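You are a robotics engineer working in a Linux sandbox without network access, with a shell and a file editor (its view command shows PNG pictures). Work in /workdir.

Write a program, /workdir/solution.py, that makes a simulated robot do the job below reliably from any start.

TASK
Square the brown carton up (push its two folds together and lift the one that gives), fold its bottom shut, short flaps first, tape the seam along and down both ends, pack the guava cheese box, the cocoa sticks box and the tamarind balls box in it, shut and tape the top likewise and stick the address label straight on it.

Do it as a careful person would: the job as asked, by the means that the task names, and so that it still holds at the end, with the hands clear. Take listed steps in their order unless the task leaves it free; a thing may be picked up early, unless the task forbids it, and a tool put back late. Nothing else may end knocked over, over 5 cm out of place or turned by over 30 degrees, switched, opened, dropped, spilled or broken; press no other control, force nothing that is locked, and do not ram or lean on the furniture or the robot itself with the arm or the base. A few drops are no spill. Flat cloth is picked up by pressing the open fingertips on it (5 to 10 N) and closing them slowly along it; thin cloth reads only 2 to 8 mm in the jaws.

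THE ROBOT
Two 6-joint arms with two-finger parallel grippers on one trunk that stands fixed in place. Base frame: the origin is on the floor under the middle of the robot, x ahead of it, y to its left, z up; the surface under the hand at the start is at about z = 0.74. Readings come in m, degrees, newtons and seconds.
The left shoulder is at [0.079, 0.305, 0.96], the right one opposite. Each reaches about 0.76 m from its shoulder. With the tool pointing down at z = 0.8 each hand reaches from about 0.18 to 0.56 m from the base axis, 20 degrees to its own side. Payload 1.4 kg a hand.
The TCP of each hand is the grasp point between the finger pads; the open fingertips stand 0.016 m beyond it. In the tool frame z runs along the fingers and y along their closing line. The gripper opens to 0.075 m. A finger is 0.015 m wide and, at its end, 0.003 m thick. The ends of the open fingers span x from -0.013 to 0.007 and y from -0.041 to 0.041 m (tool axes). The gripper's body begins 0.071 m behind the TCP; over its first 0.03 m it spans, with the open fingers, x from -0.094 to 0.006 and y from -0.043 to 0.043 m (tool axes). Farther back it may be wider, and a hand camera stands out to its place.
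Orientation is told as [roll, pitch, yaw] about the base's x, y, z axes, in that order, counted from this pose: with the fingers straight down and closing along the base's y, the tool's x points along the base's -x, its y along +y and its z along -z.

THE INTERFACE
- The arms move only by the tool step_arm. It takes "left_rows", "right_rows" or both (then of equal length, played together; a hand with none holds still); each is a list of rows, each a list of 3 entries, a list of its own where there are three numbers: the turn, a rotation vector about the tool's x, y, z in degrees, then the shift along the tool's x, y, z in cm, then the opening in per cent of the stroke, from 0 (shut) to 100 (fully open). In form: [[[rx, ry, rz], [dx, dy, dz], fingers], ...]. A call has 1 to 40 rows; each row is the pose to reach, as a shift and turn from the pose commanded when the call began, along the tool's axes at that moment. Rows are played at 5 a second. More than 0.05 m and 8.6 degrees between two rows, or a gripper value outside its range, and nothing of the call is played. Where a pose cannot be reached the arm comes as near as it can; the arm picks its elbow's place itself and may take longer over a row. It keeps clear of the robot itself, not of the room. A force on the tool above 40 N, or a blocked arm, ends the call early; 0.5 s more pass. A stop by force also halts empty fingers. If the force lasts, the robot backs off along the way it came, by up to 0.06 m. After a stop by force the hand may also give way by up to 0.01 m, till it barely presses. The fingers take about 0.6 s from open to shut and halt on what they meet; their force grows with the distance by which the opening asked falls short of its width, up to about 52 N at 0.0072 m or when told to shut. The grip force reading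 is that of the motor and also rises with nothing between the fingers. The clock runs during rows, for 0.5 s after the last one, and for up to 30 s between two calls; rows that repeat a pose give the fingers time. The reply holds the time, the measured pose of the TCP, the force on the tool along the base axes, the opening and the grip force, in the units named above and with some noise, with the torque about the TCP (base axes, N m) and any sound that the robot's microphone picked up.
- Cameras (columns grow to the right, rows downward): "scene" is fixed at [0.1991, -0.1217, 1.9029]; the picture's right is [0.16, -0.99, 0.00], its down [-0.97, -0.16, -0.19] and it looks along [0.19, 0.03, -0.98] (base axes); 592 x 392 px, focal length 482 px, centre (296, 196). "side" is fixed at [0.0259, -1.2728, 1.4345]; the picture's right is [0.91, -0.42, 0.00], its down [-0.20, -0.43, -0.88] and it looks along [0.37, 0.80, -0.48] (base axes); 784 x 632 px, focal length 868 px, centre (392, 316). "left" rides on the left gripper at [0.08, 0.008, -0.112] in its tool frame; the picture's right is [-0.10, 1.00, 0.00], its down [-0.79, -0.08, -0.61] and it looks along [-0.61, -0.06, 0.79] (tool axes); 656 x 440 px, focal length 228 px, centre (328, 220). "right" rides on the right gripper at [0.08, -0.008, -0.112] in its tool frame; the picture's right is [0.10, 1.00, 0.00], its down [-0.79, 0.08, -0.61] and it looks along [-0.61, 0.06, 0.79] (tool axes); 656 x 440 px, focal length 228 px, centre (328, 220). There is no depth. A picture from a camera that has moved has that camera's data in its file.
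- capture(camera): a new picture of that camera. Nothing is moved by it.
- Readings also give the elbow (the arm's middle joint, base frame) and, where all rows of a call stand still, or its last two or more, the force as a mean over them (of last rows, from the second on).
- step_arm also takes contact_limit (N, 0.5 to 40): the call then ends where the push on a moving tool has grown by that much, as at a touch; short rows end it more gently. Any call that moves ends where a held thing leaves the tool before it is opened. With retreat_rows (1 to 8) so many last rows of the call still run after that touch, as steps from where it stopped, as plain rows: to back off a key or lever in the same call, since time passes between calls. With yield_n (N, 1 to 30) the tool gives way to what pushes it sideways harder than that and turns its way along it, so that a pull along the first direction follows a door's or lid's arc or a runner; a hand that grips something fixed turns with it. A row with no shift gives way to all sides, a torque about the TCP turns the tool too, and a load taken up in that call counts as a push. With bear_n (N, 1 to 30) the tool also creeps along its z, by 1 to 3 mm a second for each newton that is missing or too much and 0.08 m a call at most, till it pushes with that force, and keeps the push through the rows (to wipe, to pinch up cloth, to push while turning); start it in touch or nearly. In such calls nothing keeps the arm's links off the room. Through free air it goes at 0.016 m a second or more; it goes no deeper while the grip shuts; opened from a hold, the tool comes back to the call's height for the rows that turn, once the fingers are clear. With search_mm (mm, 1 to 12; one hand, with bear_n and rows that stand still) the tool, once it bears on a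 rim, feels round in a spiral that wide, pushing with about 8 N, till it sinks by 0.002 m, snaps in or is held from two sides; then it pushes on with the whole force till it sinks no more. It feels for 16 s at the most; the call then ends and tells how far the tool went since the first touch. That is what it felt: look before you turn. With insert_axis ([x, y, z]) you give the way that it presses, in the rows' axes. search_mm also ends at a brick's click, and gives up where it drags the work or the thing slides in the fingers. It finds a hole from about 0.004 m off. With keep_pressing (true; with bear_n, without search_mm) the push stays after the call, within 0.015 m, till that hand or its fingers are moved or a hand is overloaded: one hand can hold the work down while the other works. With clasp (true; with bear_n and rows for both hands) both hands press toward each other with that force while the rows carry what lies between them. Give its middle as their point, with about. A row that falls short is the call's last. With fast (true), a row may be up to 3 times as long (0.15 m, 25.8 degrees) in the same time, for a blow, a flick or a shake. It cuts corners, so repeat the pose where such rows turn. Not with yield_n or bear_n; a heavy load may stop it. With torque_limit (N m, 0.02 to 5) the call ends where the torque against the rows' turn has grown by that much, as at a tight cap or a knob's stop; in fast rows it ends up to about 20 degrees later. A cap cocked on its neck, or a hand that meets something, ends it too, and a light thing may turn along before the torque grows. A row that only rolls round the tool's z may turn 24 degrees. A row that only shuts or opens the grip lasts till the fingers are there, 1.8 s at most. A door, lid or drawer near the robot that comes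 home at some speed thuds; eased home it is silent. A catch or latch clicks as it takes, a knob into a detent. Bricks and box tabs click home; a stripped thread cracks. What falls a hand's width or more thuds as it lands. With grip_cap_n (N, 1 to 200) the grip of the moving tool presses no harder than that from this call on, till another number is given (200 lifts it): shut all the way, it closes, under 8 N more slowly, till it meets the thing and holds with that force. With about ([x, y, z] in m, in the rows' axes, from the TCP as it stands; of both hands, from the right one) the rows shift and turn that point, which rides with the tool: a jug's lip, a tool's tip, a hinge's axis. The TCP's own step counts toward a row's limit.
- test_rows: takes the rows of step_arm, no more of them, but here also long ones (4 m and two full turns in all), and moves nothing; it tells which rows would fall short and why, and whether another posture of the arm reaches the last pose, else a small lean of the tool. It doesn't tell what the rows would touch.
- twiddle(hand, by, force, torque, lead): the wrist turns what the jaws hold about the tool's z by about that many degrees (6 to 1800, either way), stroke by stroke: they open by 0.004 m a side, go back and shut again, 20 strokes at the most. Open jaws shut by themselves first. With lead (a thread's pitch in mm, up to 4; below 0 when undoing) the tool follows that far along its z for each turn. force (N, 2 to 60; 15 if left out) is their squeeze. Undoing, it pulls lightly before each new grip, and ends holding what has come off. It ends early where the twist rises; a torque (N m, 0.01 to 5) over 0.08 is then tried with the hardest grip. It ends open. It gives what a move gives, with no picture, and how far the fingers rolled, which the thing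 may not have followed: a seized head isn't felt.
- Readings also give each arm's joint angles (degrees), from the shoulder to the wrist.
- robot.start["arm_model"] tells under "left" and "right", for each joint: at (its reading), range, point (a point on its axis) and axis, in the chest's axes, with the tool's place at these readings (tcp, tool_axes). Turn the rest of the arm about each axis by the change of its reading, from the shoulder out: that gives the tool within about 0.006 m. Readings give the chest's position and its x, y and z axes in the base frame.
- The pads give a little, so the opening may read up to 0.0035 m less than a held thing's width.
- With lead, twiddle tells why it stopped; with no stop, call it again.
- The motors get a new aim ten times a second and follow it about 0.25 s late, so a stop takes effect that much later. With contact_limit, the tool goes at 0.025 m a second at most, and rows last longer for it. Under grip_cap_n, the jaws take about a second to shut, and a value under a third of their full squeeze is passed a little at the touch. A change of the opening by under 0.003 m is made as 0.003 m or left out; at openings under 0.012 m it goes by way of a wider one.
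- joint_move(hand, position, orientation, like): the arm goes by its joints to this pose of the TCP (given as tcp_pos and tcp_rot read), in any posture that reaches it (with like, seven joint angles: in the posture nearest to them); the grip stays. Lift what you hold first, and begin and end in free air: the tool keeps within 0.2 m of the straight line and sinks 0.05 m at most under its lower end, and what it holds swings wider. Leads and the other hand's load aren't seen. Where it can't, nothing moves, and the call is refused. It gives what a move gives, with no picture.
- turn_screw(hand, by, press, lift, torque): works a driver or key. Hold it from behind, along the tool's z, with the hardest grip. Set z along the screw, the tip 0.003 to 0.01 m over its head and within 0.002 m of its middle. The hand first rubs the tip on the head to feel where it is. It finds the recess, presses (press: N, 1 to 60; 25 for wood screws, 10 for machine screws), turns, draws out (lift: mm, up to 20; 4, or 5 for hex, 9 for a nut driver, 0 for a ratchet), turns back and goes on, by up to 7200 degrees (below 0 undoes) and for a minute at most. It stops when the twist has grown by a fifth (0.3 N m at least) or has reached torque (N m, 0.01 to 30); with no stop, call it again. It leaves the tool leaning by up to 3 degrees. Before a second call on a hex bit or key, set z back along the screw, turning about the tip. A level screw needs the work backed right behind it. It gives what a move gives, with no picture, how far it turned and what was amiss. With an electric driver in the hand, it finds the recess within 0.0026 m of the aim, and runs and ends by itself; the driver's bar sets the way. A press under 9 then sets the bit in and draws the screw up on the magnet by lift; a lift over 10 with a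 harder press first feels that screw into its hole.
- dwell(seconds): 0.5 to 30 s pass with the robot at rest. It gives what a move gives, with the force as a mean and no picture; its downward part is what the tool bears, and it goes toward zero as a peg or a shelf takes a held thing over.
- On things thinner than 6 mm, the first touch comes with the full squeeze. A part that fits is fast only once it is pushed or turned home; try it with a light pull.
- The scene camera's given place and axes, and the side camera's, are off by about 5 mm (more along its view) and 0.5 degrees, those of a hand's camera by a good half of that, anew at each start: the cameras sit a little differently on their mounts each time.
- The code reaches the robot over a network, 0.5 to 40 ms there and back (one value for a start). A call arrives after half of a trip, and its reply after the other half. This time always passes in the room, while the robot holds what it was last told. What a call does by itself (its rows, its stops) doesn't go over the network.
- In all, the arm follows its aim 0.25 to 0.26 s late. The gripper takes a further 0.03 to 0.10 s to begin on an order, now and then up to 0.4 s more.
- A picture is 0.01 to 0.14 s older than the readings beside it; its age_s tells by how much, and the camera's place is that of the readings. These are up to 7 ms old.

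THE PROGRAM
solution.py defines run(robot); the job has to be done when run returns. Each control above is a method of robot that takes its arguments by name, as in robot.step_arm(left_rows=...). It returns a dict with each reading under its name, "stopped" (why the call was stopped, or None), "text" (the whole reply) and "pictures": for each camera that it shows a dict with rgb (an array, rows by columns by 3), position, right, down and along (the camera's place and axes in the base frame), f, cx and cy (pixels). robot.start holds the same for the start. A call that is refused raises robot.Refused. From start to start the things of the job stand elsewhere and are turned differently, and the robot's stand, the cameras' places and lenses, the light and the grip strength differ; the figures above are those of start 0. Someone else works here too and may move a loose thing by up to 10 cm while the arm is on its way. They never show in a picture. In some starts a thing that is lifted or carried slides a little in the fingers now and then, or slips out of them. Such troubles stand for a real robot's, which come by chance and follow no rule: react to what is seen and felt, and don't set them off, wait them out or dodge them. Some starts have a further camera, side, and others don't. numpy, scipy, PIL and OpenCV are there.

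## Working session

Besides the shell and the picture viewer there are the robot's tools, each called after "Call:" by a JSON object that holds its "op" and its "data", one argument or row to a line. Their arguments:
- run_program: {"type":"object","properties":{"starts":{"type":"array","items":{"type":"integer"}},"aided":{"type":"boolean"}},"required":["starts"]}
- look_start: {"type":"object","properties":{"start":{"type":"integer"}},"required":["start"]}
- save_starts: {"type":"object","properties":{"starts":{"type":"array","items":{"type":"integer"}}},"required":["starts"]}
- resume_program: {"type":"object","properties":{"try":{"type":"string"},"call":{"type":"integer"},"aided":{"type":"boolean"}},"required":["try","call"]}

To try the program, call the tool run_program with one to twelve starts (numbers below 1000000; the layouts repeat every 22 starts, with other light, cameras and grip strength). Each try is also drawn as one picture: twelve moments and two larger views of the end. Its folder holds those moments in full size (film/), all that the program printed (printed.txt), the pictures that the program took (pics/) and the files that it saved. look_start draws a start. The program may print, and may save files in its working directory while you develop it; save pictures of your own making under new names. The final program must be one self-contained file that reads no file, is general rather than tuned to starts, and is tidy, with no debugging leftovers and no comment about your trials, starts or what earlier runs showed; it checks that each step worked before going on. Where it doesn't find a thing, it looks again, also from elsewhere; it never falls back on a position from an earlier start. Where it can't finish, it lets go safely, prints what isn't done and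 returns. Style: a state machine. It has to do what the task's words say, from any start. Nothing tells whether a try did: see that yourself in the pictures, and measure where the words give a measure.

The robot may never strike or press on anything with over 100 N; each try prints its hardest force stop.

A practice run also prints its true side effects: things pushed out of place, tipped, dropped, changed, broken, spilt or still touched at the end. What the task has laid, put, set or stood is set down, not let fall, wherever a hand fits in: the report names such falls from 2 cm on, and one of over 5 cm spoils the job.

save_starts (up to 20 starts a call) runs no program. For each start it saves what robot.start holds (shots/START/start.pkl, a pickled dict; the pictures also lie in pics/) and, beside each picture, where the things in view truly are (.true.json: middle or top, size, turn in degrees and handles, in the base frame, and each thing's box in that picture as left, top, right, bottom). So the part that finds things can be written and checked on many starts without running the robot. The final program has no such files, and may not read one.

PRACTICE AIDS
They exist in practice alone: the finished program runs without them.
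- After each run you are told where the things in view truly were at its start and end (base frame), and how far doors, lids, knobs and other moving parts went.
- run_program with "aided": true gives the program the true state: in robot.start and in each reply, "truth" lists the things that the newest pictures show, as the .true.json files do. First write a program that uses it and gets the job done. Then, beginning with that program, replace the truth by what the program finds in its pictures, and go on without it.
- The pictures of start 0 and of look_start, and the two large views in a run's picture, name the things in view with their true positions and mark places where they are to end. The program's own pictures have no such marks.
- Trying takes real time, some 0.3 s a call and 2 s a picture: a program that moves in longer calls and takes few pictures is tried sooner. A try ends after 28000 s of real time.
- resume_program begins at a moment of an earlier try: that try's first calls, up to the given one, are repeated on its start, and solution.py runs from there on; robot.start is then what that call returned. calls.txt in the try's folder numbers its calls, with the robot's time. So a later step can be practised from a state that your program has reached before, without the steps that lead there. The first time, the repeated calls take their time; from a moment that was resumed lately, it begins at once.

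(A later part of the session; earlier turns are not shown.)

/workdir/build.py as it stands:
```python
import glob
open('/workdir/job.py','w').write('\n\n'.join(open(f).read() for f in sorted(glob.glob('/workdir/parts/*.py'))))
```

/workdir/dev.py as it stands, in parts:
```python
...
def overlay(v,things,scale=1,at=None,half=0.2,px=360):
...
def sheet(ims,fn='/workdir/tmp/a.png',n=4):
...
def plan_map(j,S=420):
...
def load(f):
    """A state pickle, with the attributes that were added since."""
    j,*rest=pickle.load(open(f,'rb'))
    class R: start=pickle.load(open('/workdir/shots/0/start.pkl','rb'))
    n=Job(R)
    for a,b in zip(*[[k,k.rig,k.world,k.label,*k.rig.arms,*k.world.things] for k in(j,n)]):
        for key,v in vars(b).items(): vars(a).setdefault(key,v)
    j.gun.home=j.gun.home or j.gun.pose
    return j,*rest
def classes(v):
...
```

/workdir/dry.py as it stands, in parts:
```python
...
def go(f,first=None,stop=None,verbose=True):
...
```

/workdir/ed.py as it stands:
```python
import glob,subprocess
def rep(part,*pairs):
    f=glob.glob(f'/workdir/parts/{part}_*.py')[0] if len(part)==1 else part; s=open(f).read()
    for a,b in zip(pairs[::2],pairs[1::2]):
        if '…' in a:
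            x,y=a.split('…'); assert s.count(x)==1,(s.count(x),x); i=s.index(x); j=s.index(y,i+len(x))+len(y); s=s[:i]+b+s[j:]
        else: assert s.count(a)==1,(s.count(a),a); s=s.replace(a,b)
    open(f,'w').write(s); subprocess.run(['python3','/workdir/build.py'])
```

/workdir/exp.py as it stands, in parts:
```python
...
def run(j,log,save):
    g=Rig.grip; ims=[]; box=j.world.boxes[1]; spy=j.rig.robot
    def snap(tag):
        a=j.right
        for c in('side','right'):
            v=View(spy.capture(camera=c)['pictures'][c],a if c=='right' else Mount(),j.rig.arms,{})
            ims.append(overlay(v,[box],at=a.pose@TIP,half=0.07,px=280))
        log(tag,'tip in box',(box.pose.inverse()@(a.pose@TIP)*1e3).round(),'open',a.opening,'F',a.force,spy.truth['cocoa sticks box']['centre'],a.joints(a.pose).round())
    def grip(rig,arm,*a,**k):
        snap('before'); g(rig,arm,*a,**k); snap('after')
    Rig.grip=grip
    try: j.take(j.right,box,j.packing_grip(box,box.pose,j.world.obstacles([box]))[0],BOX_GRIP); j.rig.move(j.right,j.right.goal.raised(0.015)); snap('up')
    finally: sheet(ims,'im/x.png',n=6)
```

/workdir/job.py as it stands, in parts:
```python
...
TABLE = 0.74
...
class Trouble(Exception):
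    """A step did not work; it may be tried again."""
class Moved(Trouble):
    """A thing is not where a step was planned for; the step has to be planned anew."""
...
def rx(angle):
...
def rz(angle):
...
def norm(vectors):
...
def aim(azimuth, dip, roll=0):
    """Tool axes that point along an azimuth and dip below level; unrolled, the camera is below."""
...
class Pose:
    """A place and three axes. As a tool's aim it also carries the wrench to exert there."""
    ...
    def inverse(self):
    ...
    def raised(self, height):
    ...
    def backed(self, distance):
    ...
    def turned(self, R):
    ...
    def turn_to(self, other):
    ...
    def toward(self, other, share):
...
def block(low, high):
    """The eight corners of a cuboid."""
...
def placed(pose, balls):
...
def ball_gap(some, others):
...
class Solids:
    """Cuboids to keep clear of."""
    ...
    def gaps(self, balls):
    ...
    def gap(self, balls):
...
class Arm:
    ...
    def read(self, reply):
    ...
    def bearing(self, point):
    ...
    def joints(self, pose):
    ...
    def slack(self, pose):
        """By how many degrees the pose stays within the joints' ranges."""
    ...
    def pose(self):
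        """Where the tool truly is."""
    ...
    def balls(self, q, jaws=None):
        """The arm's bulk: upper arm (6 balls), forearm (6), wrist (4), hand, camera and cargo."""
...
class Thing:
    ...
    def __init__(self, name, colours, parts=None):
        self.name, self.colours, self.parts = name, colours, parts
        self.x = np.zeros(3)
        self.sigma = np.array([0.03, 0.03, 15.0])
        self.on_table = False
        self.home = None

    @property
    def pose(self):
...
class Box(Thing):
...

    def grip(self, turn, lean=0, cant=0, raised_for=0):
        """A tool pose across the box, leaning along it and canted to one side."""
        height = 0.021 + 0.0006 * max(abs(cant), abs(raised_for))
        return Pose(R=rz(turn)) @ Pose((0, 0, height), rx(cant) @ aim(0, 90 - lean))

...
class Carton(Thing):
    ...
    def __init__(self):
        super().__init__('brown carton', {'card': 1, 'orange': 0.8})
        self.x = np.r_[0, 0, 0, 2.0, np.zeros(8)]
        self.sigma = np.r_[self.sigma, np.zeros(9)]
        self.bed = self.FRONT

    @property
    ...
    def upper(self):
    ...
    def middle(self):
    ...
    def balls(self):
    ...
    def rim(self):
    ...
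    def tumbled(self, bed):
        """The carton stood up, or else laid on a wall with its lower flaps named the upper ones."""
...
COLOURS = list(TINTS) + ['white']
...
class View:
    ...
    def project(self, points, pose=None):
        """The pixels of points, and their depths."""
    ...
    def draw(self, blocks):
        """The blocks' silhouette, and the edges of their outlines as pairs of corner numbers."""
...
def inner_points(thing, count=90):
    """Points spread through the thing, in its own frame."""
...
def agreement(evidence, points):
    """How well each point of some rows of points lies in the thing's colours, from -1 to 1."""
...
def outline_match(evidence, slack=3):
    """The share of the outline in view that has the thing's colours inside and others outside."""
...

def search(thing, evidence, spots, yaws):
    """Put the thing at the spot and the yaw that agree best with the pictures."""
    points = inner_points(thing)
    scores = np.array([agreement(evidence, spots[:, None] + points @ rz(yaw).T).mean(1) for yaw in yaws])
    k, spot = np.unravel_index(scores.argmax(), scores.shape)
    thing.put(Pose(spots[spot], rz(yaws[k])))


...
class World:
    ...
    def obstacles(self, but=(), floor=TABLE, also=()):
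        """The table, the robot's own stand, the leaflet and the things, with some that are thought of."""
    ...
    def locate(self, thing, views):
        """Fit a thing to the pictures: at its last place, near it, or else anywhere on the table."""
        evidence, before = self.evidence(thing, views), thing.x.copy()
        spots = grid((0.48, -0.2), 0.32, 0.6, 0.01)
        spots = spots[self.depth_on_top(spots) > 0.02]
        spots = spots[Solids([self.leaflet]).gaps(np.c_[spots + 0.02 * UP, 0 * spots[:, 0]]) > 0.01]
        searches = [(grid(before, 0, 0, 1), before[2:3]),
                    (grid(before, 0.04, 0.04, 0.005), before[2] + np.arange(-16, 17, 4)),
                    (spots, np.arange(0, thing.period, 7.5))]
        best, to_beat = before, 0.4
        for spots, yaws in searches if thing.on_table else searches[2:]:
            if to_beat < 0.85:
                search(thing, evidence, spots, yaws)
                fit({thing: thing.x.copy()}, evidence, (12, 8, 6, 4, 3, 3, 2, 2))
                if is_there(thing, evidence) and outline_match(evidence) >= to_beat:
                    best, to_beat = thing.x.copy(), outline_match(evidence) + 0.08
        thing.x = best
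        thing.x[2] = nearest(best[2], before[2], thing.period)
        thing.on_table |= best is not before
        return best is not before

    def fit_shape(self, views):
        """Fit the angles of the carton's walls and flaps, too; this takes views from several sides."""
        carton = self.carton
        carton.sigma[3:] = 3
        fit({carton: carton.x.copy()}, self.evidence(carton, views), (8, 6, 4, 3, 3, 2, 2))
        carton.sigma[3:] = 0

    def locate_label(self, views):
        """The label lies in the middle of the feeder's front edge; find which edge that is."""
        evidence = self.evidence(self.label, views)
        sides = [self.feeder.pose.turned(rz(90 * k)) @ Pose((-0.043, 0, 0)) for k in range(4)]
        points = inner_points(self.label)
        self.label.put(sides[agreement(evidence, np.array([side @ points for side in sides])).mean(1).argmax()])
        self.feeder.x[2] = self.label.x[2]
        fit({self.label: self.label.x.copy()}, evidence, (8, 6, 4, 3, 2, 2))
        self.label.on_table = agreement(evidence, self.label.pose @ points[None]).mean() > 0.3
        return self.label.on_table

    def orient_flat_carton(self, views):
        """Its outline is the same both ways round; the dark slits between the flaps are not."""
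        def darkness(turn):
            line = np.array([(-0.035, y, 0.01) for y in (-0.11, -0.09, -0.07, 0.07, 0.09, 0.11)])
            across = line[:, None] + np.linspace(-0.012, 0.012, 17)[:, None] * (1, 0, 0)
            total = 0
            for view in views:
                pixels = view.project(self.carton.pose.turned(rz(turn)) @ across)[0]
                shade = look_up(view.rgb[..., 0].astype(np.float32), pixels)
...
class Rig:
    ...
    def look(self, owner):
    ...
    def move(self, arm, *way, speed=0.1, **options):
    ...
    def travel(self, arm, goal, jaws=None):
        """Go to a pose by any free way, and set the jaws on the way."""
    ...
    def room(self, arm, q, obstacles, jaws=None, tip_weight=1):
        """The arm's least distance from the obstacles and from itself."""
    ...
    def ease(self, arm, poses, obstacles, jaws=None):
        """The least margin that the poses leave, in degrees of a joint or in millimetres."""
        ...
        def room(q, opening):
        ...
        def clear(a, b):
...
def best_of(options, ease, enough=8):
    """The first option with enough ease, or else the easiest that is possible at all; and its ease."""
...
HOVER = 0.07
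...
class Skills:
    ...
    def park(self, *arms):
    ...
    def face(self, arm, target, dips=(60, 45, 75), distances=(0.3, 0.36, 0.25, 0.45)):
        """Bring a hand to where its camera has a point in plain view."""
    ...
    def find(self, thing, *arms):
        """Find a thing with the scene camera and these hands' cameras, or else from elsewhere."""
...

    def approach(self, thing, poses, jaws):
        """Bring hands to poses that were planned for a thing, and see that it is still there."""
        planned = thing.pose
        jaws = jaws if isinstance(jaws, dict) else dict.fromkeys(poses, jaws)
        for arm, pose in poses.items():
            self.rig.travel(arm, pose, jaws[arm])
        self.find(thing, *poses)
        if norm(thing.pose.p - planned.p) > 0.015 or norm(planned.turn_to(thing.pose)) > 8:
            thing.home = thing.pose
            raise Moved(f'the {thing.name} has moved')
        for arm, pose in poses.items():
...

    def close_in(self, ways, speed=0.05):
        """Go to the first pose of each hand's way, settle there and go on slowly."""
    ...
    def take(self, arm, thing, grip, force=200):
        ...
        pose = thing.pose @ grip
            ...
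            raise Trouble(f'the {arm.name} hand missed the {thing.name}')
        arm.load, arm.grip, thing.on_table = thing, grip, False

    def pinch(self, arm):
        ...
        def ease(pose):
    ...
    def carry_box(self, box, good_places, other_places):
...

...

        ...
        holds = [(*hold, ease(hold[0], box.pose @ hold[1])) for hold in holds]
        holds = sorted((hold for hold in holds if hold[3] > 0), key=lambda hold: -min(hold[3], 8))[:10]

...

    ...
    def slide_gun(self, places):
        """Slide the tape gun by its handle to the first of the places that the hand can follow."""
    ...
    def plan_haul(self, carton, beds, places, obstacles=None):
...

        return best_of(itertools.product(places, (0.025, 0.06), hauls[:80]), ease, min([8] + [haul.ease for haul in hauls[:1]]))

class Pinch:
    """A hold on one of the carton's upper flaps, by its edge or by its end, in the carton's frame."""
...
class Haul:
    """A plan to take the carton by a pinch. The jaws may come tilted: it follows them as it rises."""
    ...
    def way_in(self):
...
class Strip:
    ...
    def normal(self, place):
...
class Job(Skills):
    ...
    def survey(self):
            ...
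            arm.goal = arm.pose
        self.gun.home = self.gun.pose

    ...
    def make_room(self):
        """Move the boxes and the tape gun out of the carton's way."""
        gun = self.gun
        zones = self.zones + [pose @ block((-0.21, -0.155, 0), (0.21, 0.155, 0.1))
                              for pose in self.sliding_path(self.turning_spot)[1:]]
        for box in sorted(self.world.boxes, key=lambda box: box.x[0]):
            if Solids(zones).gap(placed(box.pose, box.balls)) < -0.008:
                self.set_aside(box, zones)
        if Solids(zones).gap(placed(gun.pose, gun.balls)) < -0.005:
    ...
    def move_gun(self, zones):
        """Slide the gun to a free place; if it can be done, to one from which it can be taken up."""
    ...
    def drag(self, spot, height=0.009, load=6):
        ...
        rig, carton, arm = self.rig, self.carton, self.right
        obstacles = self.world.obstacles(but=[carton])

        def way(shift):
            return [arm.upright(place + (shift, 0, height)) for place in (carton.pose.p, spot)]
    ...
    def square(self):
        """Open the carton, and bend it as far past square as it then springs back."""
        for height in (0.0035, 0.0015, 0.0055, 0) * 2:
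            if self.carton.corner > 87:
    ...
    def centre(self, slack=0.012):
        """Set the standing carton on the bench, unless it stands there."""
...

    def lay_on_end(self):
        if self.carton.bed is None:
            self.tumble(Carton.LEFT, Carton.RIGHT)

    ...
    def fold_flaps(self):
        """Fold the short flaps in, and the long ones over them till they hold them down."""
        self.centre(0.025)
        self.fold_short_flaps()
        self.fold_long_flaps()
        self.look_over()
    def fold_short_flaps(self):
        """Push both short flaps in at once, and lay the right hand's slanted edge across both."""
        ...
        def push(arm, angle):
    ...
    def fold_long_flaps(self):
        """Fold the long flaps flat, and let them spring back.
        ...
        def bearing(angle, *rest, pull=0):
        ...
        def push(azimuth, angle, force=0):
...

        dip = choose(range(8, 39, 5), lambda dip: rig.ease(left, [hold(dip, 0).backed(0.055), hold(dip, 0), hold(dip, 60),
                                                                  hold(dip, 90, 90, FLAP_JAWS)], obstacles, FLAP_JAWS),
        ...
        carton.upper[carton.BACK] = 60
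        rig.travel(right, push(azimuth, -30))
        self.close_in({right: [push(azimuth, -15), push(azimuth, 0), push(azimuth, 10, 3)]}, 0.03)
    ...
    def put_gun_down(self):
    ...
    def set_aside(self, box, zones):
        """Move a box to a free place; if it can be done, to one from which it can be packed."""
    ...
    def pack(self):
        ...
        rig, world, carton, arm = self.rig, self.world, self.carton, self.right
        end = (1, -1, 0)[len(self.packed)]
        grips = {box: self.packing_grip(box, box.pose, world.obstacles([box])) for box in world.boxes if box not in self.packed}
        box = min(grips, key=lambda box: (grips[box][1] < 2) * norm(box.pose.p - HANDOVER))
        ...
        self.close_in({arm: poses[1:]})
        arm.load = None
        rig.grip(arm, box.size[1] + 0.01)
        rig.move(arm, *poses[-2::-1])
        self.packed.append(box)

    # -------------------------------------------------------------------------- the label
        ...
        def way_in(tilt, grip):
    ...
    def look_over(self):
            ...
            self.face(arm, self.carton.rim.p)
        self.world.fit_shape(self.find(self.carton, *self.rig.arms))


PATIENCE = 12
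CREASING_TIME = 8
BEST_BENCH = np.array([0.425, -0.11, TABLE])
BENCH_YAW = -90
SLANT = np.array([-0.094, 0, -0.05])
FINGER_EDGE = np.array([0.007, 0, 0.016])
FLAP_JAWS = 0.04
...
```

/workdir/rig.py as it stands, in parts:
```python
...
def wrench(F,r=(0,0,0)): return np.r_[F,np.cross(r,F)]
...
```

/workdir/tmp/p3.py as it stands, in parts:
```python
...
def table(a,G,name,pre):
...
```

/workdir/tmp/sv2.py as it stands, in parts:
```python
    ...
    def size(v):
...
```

```bash
cd /workdir && python3 - <<'E'
from ed import rep
rep('f',"""        def room(q, opening):…        def steps(a, b):""","""        def gaps(q, opening):
            return np.array([self.room(arm, q, obstacles, opening), ball_gap(arm.balls(q, opening), beside)])

        ends = [(start, arm.jaws, gaps(start, arm.jaws)), (goal, jaws, gaps(goal, jaws))]
        if ends[1][2].min() < -0.01:
            raise Trouble(f'something is in the {arm.name} arm\\'s way')

        def free(q):
            distances = [norm((q - end) * levers) for end, _, _ in ends]
            wanted = np.min([gap - 0.002 + 0.001 * far for (_, _, gap), far in zip(ends, distances)], 0)
            return all(gaps(q, ends[np.argmin(distances)][1]) >= np.minimum(wanted, 0.025))

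        def steps(a, b):""",
"""        shares = np.clip(RANDOM.uniform(-0.5…finds no free way')
""","""        for count in (200, 300, 400):
            shares = np.clip(RANDOM.uniform(-0.5, 1.5, (3 * count, 1)), 0, 1)
            spread = RANDOM.uniform(3, count / 7, shares.shape) / np.sqrt(levers)
            samples = np.clip(start + shares * (goal - start) + RANDOM.normal(0, spread), arm.LOW + 7, arm.HIGH - 7)
            nodes = np.array([start, goal, *itertools.islice(filter(free, samples), count)])
            path = nodes[shortest_path(norm((nodes[:, None] - nodes) * levers), lambda a, b: clear(nodes[a], nodes[b]))]
            if len(path):
                return np.vstack([steps(a, b) for a, b in zip(path, path[1:])])
        raise Trouble(f'the {arm.name} arm finds no free way')


def shortest_path(lengths, passable):
    \"\"\"The nodes on the shortest way from node 0 to node 1, or none.\"\"\"
    reached, heap = set(), [(0, 0, [0])]
    while heap:
        _, length, path = heapq.heappop(heap)
        here = path[-1]
        if here in reached or (here and not passable(path[-2], here)):
            continue
        if here == 1:
            return path
        reached.add(here)
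        for k in set(range(len(lengths))) - reached:
            farther = length + lengths[here, k]
            heapq.heappush(heap, (farther + lengths[k, 1], farther, path + [k]))
    return []
""")
E
python3 - <<'E'
s=open('/workdir/exp.py').read()
s=s.replace("    Rig.grip=grip\n","""    Rig.grip=grip; j.park(j.left); a=j.right
    plate=Solids([block((-0.2,-0.42,0.84),(0.15,0.42,0.89))])
    for y,z,az,dip,roll in((0.08,.77,0,90,0),(0.08,.77,90,90,0),(0.0,.77,180,90,0),(0,.80,45,70,0),(-0.1,.77,0,90,0),(-0.45,.77,-90,90,0),(-0.45,.77,0,90,0),(-0.3,.77,0,100,0),(-0.3,.77,60,90,0)):
        ps=[Pose((x,y,z),aim(az,dip,roll)) for x in np.linspace(.335,.14,40)]
        rows=[[a.sent.turn_to(o).tolist(),(100*(a.sent.inverse()@o.p)).tolist(),100] for o in ps]
        t=spy.test_rows(right_rows=rows)['text']; spy.n-=0
        m=re.search(r'row (\\d+)[^;]*meet[^;]*',t); k=int(m[1])-1 if m else 39
        G=plate.gaps(a.balls(a.joints(ps[k]),0.075)[3:])
        log(y,z,az,dip,'x',ps[k].p[0].round(3),'gap',round(G.min()*1e3),'ball',G.argmin()+3,t[:130].replace('\\n',' '))
""")
open('/workdir/exp.py','w').write(s)
E
EXP=1 ./R 104_start12 512
```

```text
/workdir/runs/104_start12/st/512.pkl
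```

Call:
{"op": "resume_program", "data": {
  "try": "104_start12",
  "call": 512,
  "aided": true
}}

```text
start 12: the program ran to its end; ended at 864 s after 26 calls; force stops 0; side effects: parcel cocoa is still touched; picture: runs/107_start12/film.png
truly, at the start (base frame, m): brown carton middle [0.428, -0.217, 0.742], turned 172.0 degrees; guava cheese box middle [0.274, 0.069, 0.756], turned 112.0 degrees; brown carton inside top [0.434, -0.173, 0.813], turned 172.0 degrees; cocoa sticks box middle [0.53, 0.043, 0.758], turned -110.0 degrees; tamarind balls box middle [0.401, 0.091, 0.759], turned -72.0 degrees; address label middle [0.47, 0.216, 0.815], turned -74.0 degrees; brown carton back wall middle [0.289, -0.197, 0.751], turned to 178.0 degrees (shut 90.0, open 0.0); brown carton back bottom flap middle [0.302, -0.112, 0.751], turned to 0.0 degrees (shut 90.0, open 0.0); brown carton front bottom flap middle [0.44, -0.132, 0.742], turned to 0.0 degrees (shut 90.0, open 0.0); brown carton right bottom flap middle [0.266, -0.111, 0.744], turned to -0.0 degrees (shut 90.0, open 0.0); brown carton left wall middle [0.463, -0.222, 0.748], turned to 2.0 degrees (shut 90.0, open 0.0); brown carton left bottom flap middle [0.474, -0.14, 0.748], turned to 0.0 degrees (shut 90.0, open 0.0); brown carton back top flap middle [0.277, -0.283, 0.751], turned to 0.0 degrees (shut 90.0, open 0.0); brown carton front top flap middle [0.416, -0.303, 0.742], turned to 0.0 degrees (shut 90.0, open 0.0); brown carton right top flap middle [0.243, -0.274, 0.744], turned to -0.0 degrees (shut 90.0, open 0.0); brown carton left top flap middle [0.451, -0.304, 0.748], turned to 0.0 degrees (shut 90.0, open 0.0)
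truly, at the end (base frame, m): brown carton middle [0.355, -0.104, 0.792], turned 90.0 degrees; guava cheese box middle [0.417, -0.159, 0.763], turned -3.0 degrees; brown carton inside top [0.426, -0.104, 0.748], turned 90.0 degrees; cocoa sticks box middle [0.331, 0.081, 0.77], turned -150.0 degrees; tamarind balls box middle [0.407, -0.046, 0.766], turned -175.0 degrees; address label middle [0.47, 0.216, 0.815], turned -74.0 degrees; brown carton right wall middle [0.426, 0.004, 0.792], turned to 88.7 degrees (shut 90.0, open 0.0); brown carton right top flap middle [0.426, 0.0, 0.875], turned to 7.6 degrees (shut 90.0, open 0.0); brown carton right bottom flap middle [0.427, -0.031, 0.746], turned to 89.9 degrees (shut 90.0, open 0.0); brown carton front top flap middle [0.354, -0.104, 0.879], turned to -1.0 degrees (shut 90.0, open 0.0); brown carton front bottom flap middle [0.39, -0.104, 0.742], turned to 90.2 degrees (shut 90.0, open 0.0); brown carton back bottom flap middle [0.463, -0.101, 0.742], turned to 90.2 degrees (shut 90.0, open 0.0); brown carton back wall middle [0.498, -0.101, 0.792], turned to 91.3 degrees (shut 90.0, open 0.0); label feeder middle [0.506, 0.227, 0.777], turned -74.0 degrees; brown carton left bottom flap middle [0.426, -0.174, 0.746], turned to 89.9 degrees (shut 90.0, open 0.0); brown carton back top flap middle [0.498, -0.101, 0.879], turned to 0.2 degrees (shut 90.0, open 0.0)
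truly, parts that move: brown carton back wall turns from 90 (shut) to 0 (open) degrees: 178 at the start, 91.3 to 178 on the way, 91.3 at the end; brown carton back bottom flap turns from 90 (shut) to 0 (open) degrees: 0 at the start, 0 to 90.2 on the way, 90.2 at the end; brown carton front bottom flap turns from 90 (shut) to 0 (open) degrees: 0 at the start, 0 to 90.2 on the way, 90.2 at the end; brown carton right bottom flap turns from 90 (shut) to 0 (open) degrees: -0 at the start, -0 to 89.9 on the way, 89.9 at the end; brown carton left wall turns from 90 (shut) to 0 (open) degrees: 2 at the start, 2 to 88.7 on the way, 88.7 at the end; brown carton left bottom flap turns from 90 (shut) to 0 (open) degrees: 0 at the start, 0 to 89.9 on the way, 89.9 at the end; brown carton back top flap turns from 90 (shut) to 0 (open) degrees: 0 at the start, 0 to 0.2 on the way, 0.2 at the end; brown carton front top flap turns from 90 (shut) to 0 (open) degrees: 0 at the start, -1 to 0 on the way, -1 at the end
```

```bash
cd /workdir && ./G; rm -f tmp/a.png; cp runs/107_start12/im/x.png tmp/a.png
```

```text
== runs/107_start12
.08 .77 0 90 x .165 gap -19 ball 59 right hand would fall short: row 35, 36, 37, 38, 39, 40 (row 35: the arm would meet the robot's body; short by .007 m and .0 deg
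.08 .77 90 90 x .225 gap 14 ball 42 right hand would fall short: row 23, 24, 25, 26, 27, 28, 29, 30, 31, 32, 33, 34, 35, 36, 37, 38, 39, 40 (row 23: the arm would mee
.0 .77 180 90 x .14 gap -43 ball 28 right hand would fall short: row 1, 2, 3, 4, 5, 6, 7, 8, 9, 10, 11, 12, 13, 14, 15, 16, 17, 18, 19, 20, 21, 22, 23, 24, 25, 26, 27
0 .8 45 70 x .225 gap -26 ball 59 right hand would fall short: row 23, 24, 25, 26, 27, 28, 29, 30, 31, 32, 33, 34, 35, 36, 37, 38, 39, 40 (row 23: the arm would mee
-.1 .77 0 90 x .165 gap -19 ball 59 right hand would fall short: row 35, 36, 37, 38, 39, 40 (row 35: the arm would meet the robot's body; short by .007 m and .0 deg
-.45 .77 -90 90 x .14 gap -19 ball 59 every row is in reach
-.45 .77 0 90 x .165 gap 9 ball 24 right hand would fall short: row 35, 36, 37, 38, 39, 40 (row 35: the arm would meet the robot's body; short by .006 m and .0 deg
-.3 .77 0 100 x .17 gap -6 ball 59 right hand would fall short: row 34, 35, 36, 37, 38, 39, 40 (row 34: the arm would meet the robot's body; short by .007 m and .0
-.3 .77 60 90 x .215 gap 0 ball 59 right hand would fall short: row 25, 26, 27, 28, 29, 30, 31, 32, 33, 34, 35, 36, 37, 38, 39, 40 (row 25: the arm would meet the ro
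 [527] cocoa .90 [.331 .081] 29.9 | [.332 .082 -150]
before tip in box [-36 -0 21] open .066 F [-2.8 -4.1 1.9] [.332, .082, .758] [56 47 84 40 -4 25]
after tip in box [-36 -1 21] open .0433 F [.7 .2 2.5] [.331, .082, .758] [56 47 84 40 -4 25]
up tip in box [-36 -1 33] open .0433 F [2.5 4.7 -3.6] [.331, .081, .77] [56 46 84 42 -4 25]
```

View /workdir/tmp/a.png

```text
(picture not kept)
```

```bash
cd /workdir && cat > _t.py <<'E'
from dev import *
fs=sorted(glob.glob('runs/104_start12/pics/*right.png'))[-3:]; print(fs)
sheet([cv2.resize(np.array(Image.open(f))[...,:3],None,fx=.7,fy=.7) for f in fs])
E
python3 _t.py; S=6 N=200 W=150 ./G 104 | grep -A8 "454. stopped" | tail -5; sed -n '536,545p' runs/104_start12/calls.txt | tr '\n' ';'
```

```text
['runs/104_start12/pics/559_right.png', 'runs/104_start12/pics/572_right.png', 'runs/104_start12/pics/580_right.png']
[467] t=788 pack the second box
 [471] cocoa .69 [.32 .078] -24.2 | [.309 .073 -25]
 [479] brown .84 [.429 -.104] -90.1 | [.418 -.111 .792] 90.0 w89.8 b _ 90 90 90 top 0 -1 9 1
[484] t=817 pack the third box
 [490] guava .90 [.445 .207] -61.9 | [.438 .205 118]
536 878.5 s step_arm;537 882.7 s step_arm;538 886.3 s step_arm;539 886.3 s capture;540 886.4 s capture;541 887.7 s step_arm;542 888.6 s step_arm;543 890.4 s step_arm;544 895.1 s step_arm;545 895.1 s capture;
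```

View /workdir/tmp/a.png

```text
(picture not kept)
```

```bash
cd /workdir && python3 - <<'E'
from ed import rep
rep('e',"(0.16, 0.43, 0.9)","(0.17, 0.43, 0.9)")
E
cat > _t.py <<'E'
from dev import *
j,*_=load('runs/104_start10/st/308.pkl'); c=j.carton; print(c.x, j.bench.p)
ob=j.world.obstacles(but=[c]); ims=[plan_map(j)]
for bed in (0,2):
  after=c.tumbled(bed)
  for (o,s),k,side in itertools.product([(e,-e*s) for e in(1,-1) for s in(132,)],(1,3),(1,-1)):
    p=Pinch(after,k,o,s,side)
    for a in j.rig.arms:
        h=Haul(j.rig,ob,a,p,c.middle.turned(rx(180)),0)
        if min(map(a.slack,h.way_in()))>-5 and p.room(p.pose)>-0.002:
            print(bed,o,s,k,side,a.name,'ease',round(h.ease,1),'slack',[round(a.slack(w)) for w in h.way_in()],'room',round(3000*p.room(p.pose),1),[round(1e3*j.rig.room(a,a.joints(w),ob,.045,3)) for w in h.way_in()])
j,*_=load(sorted(glob.glob('runs/104_start11/st/*'),key=os.path.getmtime)[-1]); ims.append(plan_map(j)); sheet(ims)
b=j.world.boxes[2]; ob=j.world.obstacles([b]); print([t.x[:3] for t in j.world.things])
r=[(round(j.rig.ease(a,[b.pose@b.grip(t,l,c)],ob,b.jaws)),round(j.rig.ease(a,[(b.pose@b.grip(t,l,c)).raised(HOVER)],ob,b.jaws)),round(a.slack(b.pose@b.grip(t,l,c))),a.name,t,l,c) for c in(0,10,-10,20,-20) for l in(0,15,-15,30,45,-30) for t in(0,180) for a in j.rig.arms]
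print(sorted(r,key=lambda x:-min(x[:2]))[:5])
E
python3 _t.py
```

```text
[  0.423  -0.123 -86.012  90.6    90.     90.     90.     90.     -1.718   2.825  -0.483   2.885] [ 0.425 -0.11   0.74 ]
0 1 -132 3 -1 right ease -6.9 slack [44, 44, 42] room 17.7 [-7, -2, 2]
0 -1 132 1 1 right ease 1.5 slack [22, 24, 30] room 17.7 [2, 2, 2]
2 1 -132 3 -1 right ease -6.9 slack [44, 44, 42] room 17.7 [-7, -2, 2]
2 -1 132 1 1 right ease 1.5 slack [22, 24, 30] room 17.7 [2, 2, 2]
[array([  0.421,  -0.274, -76.403]), array([ 0.406, -0.533,  8.632]), array([ 0.604,  0.024, -6.709]), array([ 0.352,  0.1  , -0.643]), array([  0.331,   0.2  , -30.237]), array([  0.479,   0.004, -86.584])]
[(4, 4, 6, 'right', 0, -30, 20), (3, 3, 5, 'right', 0, -30, 10), (1, 1, 3, 'right', 0, -15, 0), (1, 3, 5, 'right', 0, -30, 0), (1, 1, 3, 'right', 0, -15, 10)]
```

View /workdir/tmp/a.png

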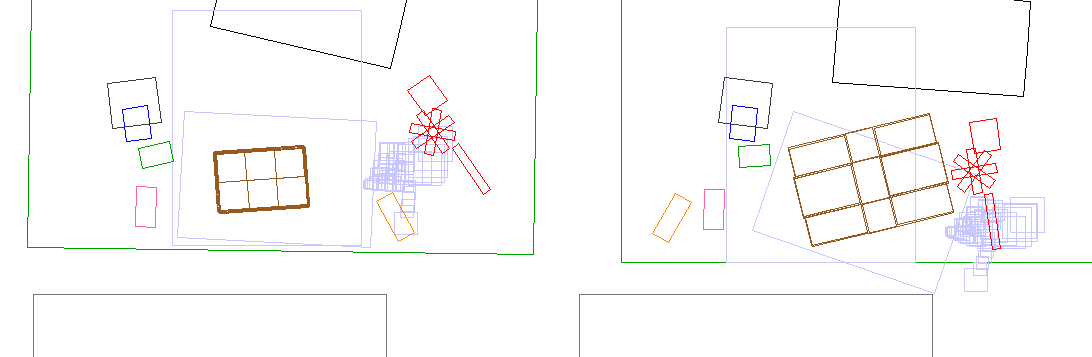

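```bash
cd /workdir && cat > _t.py <<'E'
from dev import *
ims=[]
for r,lo in(('104_start6',522),('096_start2',0),('104_start12',535)):
    for f in sorted(glob.glob(f'runs/{r}/im/*.pkl')):
        n=int(f[-8:-4])
        if r[0]=='0':
            lo=int(re.search(r'\[(\d+)\] t=\d+ fold the top',open(f'runs/{r}/log.txt').read())[1])
        if n>lo:
            w,t,views,T=pickle.load(open(f,'rb')); v=views[0]
            ims+=[overlay(u,[],at=w.carton.rim.p,half=0.15,px=240) for u in(v,classes(v))]; break
sheet(ims,n=6)
E
python3 _t.py
```

```text
(no output)
```

View /workdir/tmp/a.png

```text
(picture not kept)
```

```bash
cd /workdir && python3 - <<'E'
from ed import rep
rep('c',"""        self.on_table = False
        self.home = None
""","""        self.on_table = self.handled = False
        self.home = None
""",
"def grip(self, turn, lean=0, cant=0, raised_for=0):","def grip(self, turn, shift, lean, cant, raised_for=0):",
"Pose((0, 0, height), rx(cant) @ aim(0, 90 - lean))","Pose((shift, 0, height), rx(cant) @ aim(0, 90 - lean))",
"""        self.bed = self.FRONT
""","""        self.bed, self.filled = self.FRONT, False
""")
rep('e',"""        thing.on_table |= best is not before
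        return best is not before
""","""        if best is before:
            return False
        if thing.home is not None and not thing.handled:
            thing.home += best - before
        thing.on_table, thing.handled = True, False
        return True

    def shows_packed(self, box, view):
        \"\"\"Whether a picture shows a box through the open carton's mouth.\"\"\"
        mouth = view.draw(self.carton.rim @ block((-0.09, -0.06, 0.07), (0.09, 0.06, 0.07))[None])[0]
        hues = [name for name in COLOURS if box.colours.get('green' if name == 'table' else name, 0) > 0.7]
        pixel = view.project(self.carton.pose.p)[1] / view.focal
        patch = cv2.morphologyEx(mouth * (1 - view.robot) * sum(map(view.shows, hues)), cv2.MORPH_OPEN,
                                 np.ones((round(0.012 / pixel),) * 2))
        return patch.sum() * pixel ** 2 > 0.025 ** 2
""",
'''"""Fit a thing to the pictures: at its last place, near it, or else anywhere on the table."""''',
'''"""Fit a thing to the pictures: at its last place, near it, or else anywhere on the table.

        A thing that someone else has moved belongs where they have put it.
        """''')
rep('g',"""            thing.home = thing.pose
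""","",
"arm.load, arm.grip, thing.on_table = thing, grip, False","arm.load, arm.grip, thing.on_table, thing.handled = thing, grip, False, True",
"""        holds = [(arm, box.grip(turn, lean, cant)…for arm in rig.arms]
""","""        holds = [(arm, box.grip(turn, shift, lean, cant), box.grip(turn, shift, lean, 0, cant))
                 for cant in (0, 10, -10, 20, -20) for shift in (0, 0.02, -0.02) for lean in (0, 15, -15, 30, -30, 45)
                 for turn in (0, 180) for arm in rig.arms]
""","key=lambda hold: -min(hold[3], 8))[:10]","key=lambda hold: -min(hold[3], 8))[:16]",
"itertools.product(places, (0.025, 0.06), hauls[:80]), ease, min(","itertools.product(places, lifts, hauls[:80]), ease, min(",
"""        return best_of(itertools.product(places, lifts""","""        lifts = (0.009,) if carton.filled else (0.025, 0.06)
        return best_of(itertools.product(places, lifts""",
"""    def approach(self""","""    def take_stock(self):
        \"\"\"Look for those of the loose things that are not seen where they were.\"\"\"
        world, views = self.world, [self.rig.look(self.rig.scene)]
        for thing in world.things:
            if thing.on_table and is_gone(thing, world.evidence(thing, views)):
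                world.locate(thing, views)

    def approach(self""")
rep('d',"""def search(""","""def is_gone(thing, evidence):
    return (agreement(evidence, thing.pose @ inner_points(thing)[None]) < -0.2).mean() > 0.4


def search(""")
rep('h',"self.gun.home = self.gun.pose","self.gun.home = self.gun.x.copy()",
"""        gun = self.gun
        self.put_gun_down()
…        raise Moved('the tape gun has been slid back')""","""        gun = self.gun
        self.put_gun_down()
        home = Pose((*gun.home[:2], TABLE), rz(gun.home[2]))
        if norm(gun.pose.p - home.p) > 0.025 or norm(gun.pose.turn_to(home)) > 12:
            self.slide_gun([home.toward(gun.pose, share) for share in (0, 0.1, 0.2)])
            raise Moved('the tape gun has been slid back')""",
"""        for box in sorted(self.world.boxes, key=lambda box: box.x[0]):…self.move_gun(zones)
""","""        self.keep_clear(zones)
        if Solids(zones).gap(placed(gun.pose, gun.balls)) < -0.005:
            self.move_gun(zones)

    def keep_clear(self, zones=None):
        \"\"\"Move the boxes that lie where the carton or the hands have to go.\"\"\"
        zones = (zones or self.zones) + [self.bench @ END_ROOM]
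        self.take_stock()
        for box in sorted(self.world.boxes, key=lambda box: box.x[0]):
            if box.on_table and Solids(zones).gap(placed(box.pose, box.balls)) < -0.008:
                self.set_aside(box, zones)
""",
"""        for height in (0.0035, 0.0015""","""        self.keep_clear()
        for height in (0.0035, 0.0015""",
"""        carton = self.carton
        if carton.bed == carton.FRONT and""","""        carton = self.carton
        self.keep_clear()
        if carton.bed == carton.FRONT and""",
"""    def lay_on_end(self):
""","""    def lay_on_end(self):
        self.keep_clear()
""",
"""        self.centre(0.025)
…        self.look_over()
""","""        carton = self.carton
        self.keep_clear()
        if carton.upper[::2].min() < 60 or self.measure_long_flaps().max() < 12:
            carton.upper[::2] = np.minimum(carton.upper[::2], 45)
            self.centre(0.025)
            self.fold_short_flaps()
        self.fold_long_flaps()
        if self.measure_long_flaps().min() < 33:
            raise Trouble('the flaps do not stay folded')

    def measure_long_flaps(self):
        \"\"\"See at what angles the long flaps have come to rest.\"\"\"
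        carton, views = self.carton, self.look_over()
        evidence = self.world.evidence(carton, views)

        def fits(k, angle):
            carton.upper[k] = angle
            return outline_match(evidence)

        for k in (carton.FRONT, carton.BACK) * 2:
            carton.upper[k] = max(range(0, 61, 4), key=functools.partial(fits, k))
        self.world.fit_shape(views)
        return carton.upper[1::2]
""",
"""        self.world.fit_shape(self.find(self.carton, *self.rig.arms))


PAT""","""        views = self.find(self.carton, *self.rig.arms)
        self.world.fit_shape(views)
        return views


PAT""",
"""        obstacles = self.world.obstacles(but=[carton])

        def hold(""","""        obstacles, first = self.world.obstacles(but=[carton]), carton.upper[carton.BACK]
        first *= first > 8

        def hold(""",
"""[hold(dip, 0).backed(0.055), hold(dip, 0), hold(dip, 60),""","""[hold(dip, first).backed(0.055), hold(dip, first), hold(dip, 60),""",
"""        rig.travel(left, hold(dip, 0).backed(0.055), FLAP_JAWS)…        rig.move(left, bearing(50)""","""        rig.travel(left, hold(dip, first).backed(0.055), FLAP_JAWS)
        planned = carton.pose
        self.find(carton, left)
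        if norm(carton.pose.p - planned.p) > 0.03 or norm(planned.turn_to(carton.pose)) > 15:
            raise Trouble('the carton has slipped away')
        self.close_in({left: [hold(dip, first).backed(0.04), hold(dip, first)]})
        self.pinch(left)
        rig.move(left, *map(bearing, np.linspace(first, 40, 8)), speed=0.04)
        if right.goal.wrench.any():
            rig.move(right, right.goal.raised(0.02), right.goal.raised(0.1))
        rig.move(left, bearing(50)""",
"rig.travel(right, push(azimuth, -30))","rig.travel(right, push(azimuth, -30), 0)",
"""        end = (1, -1, 0)[len(self.packed)]
""","""        if any(self.note_if_packed(box) for box in world.boxes if box.on_table and box.handled):
            return
        self.take_stock()
        end = (1, -1, 0)[len(self.packed)]
""",
"""        arm.load = None
        rig.grip(arm, box.size[1] + 0.01)
        rig.move(arm, *poses[-2::-1])
        self.packed.append(box)
""","""        arm.load, box.on_table = None, True
        rig.grip(arm, box.size[1] + 0.01)
        rig.move(arm, *poses[-2::-1])
        if not self.note_if_packed(box):
            raise Trouble(f'the {box.name} is not to be seen in the carton')

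    def note_if_packed(self, box):
        \"\"\"Look into the carton for a box, from one place after another.\"\"\"
        def views():
            yield self.rig.look(self.right)
            self.park(self.right)
            yield self.rig.look(self.rig.scene)
            self.face(self.right, self.carton.rim.p, (75, 65), (0.3, 0.26))
            yield self.rig.look(self.right)

        if any(self.world.shows_packed(box, view) for view in views()):
            box.on_table, self.carton.filled = False, True
            self.packed.append(box)
        return box in self.packed
""",
"BENCH_YAW = -90\n","BENCH_YAW = -90\nEND_ROOM = block((0, -0.13, 0), (0.35, 0.13, 0.2))\n")
rep('e',"pixel = view.project(self.carton.pose.p)[1] / view.focal","pixel = norm(view.pose.p - self.carton.middle.p) / view.focal")
rep('./dev.py',"    j.gun.home=j.gun.home or j.gun.pose\n","    if isinstance(j.gun.home,Pose): j.gun.home=np.r_[j.gun.home.p[:2],j.gun.home.yaw]\n")
E
cat > _t.py <<'E'
from dev import *
j,*_=load('runs/104_start10/st/308.pkl'); c=j.carton; a=j.right
for o,s,k,side in((1,-132,3,-1),(-1,132,1,1)):
    h=Haul(j.rig,j.world.obstacles(),a,Pinch(c.tumbled(0),k,o,s,side),c.middle.turned(rx(180)),0)
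    B=placed(c.pose.inverse(),np.vstack([a.balls(a.joints(w)) for w in h.way_in()])); B=B[B[:,2]-B[:,3]<0.048]
    print((B[:,:2]-B[:,3:]).min(0),(B[:,:2]+B[:,3:]).max(0))
for r in('104_start6','104_start10','104_start12','096_start2'):
  L=open(f'runs/{r}/log.txt').read()
  for m in re.finditer(r'\[(\d+)\] t=\d+ tape the',L):
    for init in((43,43),(0,60)):
        w,t,views,T=pickle.load(open(f'runs/{r}/im/{int(m[1]):04d}.pkl','rb')); j.world=w; j.carton=t; t.handled=False; t.home=None; t.upper[1::2]=init
        def lo(): w.locate(t,views); w.fit_shape(views); return views
        j.look_over=lo; print(r,m[1],j.measure_long_flaps().round(),t.x[:3],end=' | ')
    print()
E
python3 _t.py; cat dry.py | head -60
```

```text
[ 0.086 -0.122] [ 0.282 -0.018]
[0.084 0.018] [0.281 0.122]
104_start6 256 [55. 41.] [  0.419  -0.118 -87.229] | 104_start6 256 [52. 41.] [  0.419  -0.115 -87.644] | 
"""Kinematic dry run from a state pickle: python3 dry.py runs/X/st/N.pkl [first state] [stop]"""
import sys,traceback
from dev import *
def fake(j):
    rig=j.rig; worst={}
    def play(s,paths,**o):
        n=len(next(iter(paths.values()))); j.clock+=n/5+0.5; j.calls+=1
        where=next(f'{t.name}:{t.lineno}' for t in traceback.extract_stack()[::-1] if t.filename.endswith('job.py') and not hasattr(Rig,t.name) and t.name not in('close_in',))
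        O=s.world.obstacles([j.carton],TABLE-0.005); C=Solids(j.carton.bulk())
        def note(k,v,lim):
            if v<lim: worst[where,k]=min(round(v,1),worst.get((where,k),99))
        for i in range(n):
            B={}
            for a in s.arms:
                if a in paths:
                    P,a.jaws=paths[a][i]; o_=a.order(P)
                    note(a.name+' step',min(50-1e3*norm(o_.p-a.sent.p),8.6-norm(a.sent.turn_to(o_))),0); a.goal=P; a.sent=o_; a.reading=a.order(P.moved(0))
                    q=a.joints(o_); note(a.name+' slack',min((q-a.LOW).min(),(a.HIGH-q).min()),1); note(a.name+' room',1e3*s.room(a,a.joints(P),O),-1.5 if not where.startswith('take') else -99)
                B[a]=a.balls(a.joints(a.goal))
            note('arms',1e3*ball_gap(*B.values()),2)
        if where.startswith('roll'): s.heard.append('rip')
        if where.startswith('cut') and (a.goal@a.grip.inverse()).R[2,0]<-0.77: s.heard.append('snap')
        for a in paths: a.opening=a.jaws or j.fake_opening(a,where)
    Arm.pose=property(lambda a:a.goal.moved(0)); Rig.play=play; Rig.get_in_step=lambda s,a:None; Rig.look=lambda s,o:None; Job.peek=lambda *a,**k:None; job.log=lambda *a:None
    Skills.find=lambda s,t,*a:[]; World.locate_label=World.locate=lambda *a:True; Job.measure_corner=lambda s:[s.face(a,s.carton.base.p+0.07*UP) for a in rig.arms]
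    j.fake_opening=lambda a,where:0.02 if a.load is j.gun else 0.045 if where.startswith('take') or a.load else 0.002
    j.clock=j.calls=0; j.notes=[]; ch=Skills.plan_haul
    def cho(*a):
        r=ch(*a)
        if r[0] and len(a[-1])>24: pl,l,h=r[0]; d=(h.start@h.pinch.pose).R[:,2]; j.notes.append(f"<{h.arm.name[0]} ti{h.tilt} dip{-np.degrees(np.arcsin(d[2])):.0f} e{h.ease:.0f},{r[1]:.0f} t{nearest(pl.yaw-j.bench.yaw,0,360):.0f} b{1e2*norm(pl.p-j.bench.p):.0f} l{l*100:.0f}>")
        return r
    if os.environ.get('HAUL'): Skills.plan_haul=cho
    for n in('slide_gun','carry_box','push_into_reach','drag','pack'):
        def wrap(n=n,f=getattr(Job,n)): setattr(Job,n,lambda s,*a:(j.notes.append({'carry_box':'b','drag':'D'*(len(a)>1),'pack':'p'}.get(n,n)),f(s,*a))[1])
        wrap()
    sg=Job.slide_gun
    def sg1(s,*a):
        P=s.gun.pose; sg(s,*a); j.notes.append(f'{1e2*norm(P.p-s.gun.pose.p):.0f}cm,{P.turn_to(s.gun.pose)[2]:.0f}')
    Job.slide_gun=sg1; c0=job.choose
    def c1(o,e,what,*a):
        r=c0(o,e,what,*a)
        if what=='take the label': j.notes.append(str(r).replace(' ',''))
        return r
    job.choose=c1
    return worst
def go(f,first=None,stop=None,verbose=True):
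    j,name,n,T=load(f); worst=fake(j); names=[s[0] for s in STATES]; out=[]
    for name,fn,*args in STATES[names.index(first or name):]:
        if name==stop: break
        if os.environ.get('SKIP') and 3<=names.index(name)<names.index('pack the first box'): s=Carton.made_up(j.bench,None); j.carton.x,j.carton.bed=s.x,None; continue
        t=time.time(); c=j.clock
        try:
            for _ in range(6):
                try: fn(j,*args); break
                except Moved as e: pass
            else: raise Trouble('endless')
        except Exception as e: out.append(f'  TROUBLE {name}: {e} {[(t.name,t.lineno) for t in traceback.extract_tb(e.__traceback__)[1:-1]]}'); break
        if verbose or time.time()-t>45: out.append(f'  {name}: cpu {time.time()-t:.0f} sim {j.clock-c:.0f}')
    print(f[-6:-4],*[f'{p.p[0]:.2f},{p.p[1]:.2f},{p.yaw:.0f}' for p in(j.bench,j.squaring_place) if p],f'{j.clock:.0f}s',*filter(None,j.notes),*out,*[f'  {k} {v}' for k,v in worst.items()],sep='\n' if verbose else ' ')
    return jTraceback (most recent call last):
  File "/workdir/_t.py", line 11, in <module>
    w,t,views,T=pickle.load(open(f'runs/{r}/im/{int(m[1]):04d}.pkl','rb')); j.world=w; j.carton=t; t.handled=False; t.home=None; t.upper[1::2]=init
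                                                                                                                                 ^^^^^^^
AttributeError: 'Gun' object has no attribute 'upper'
```

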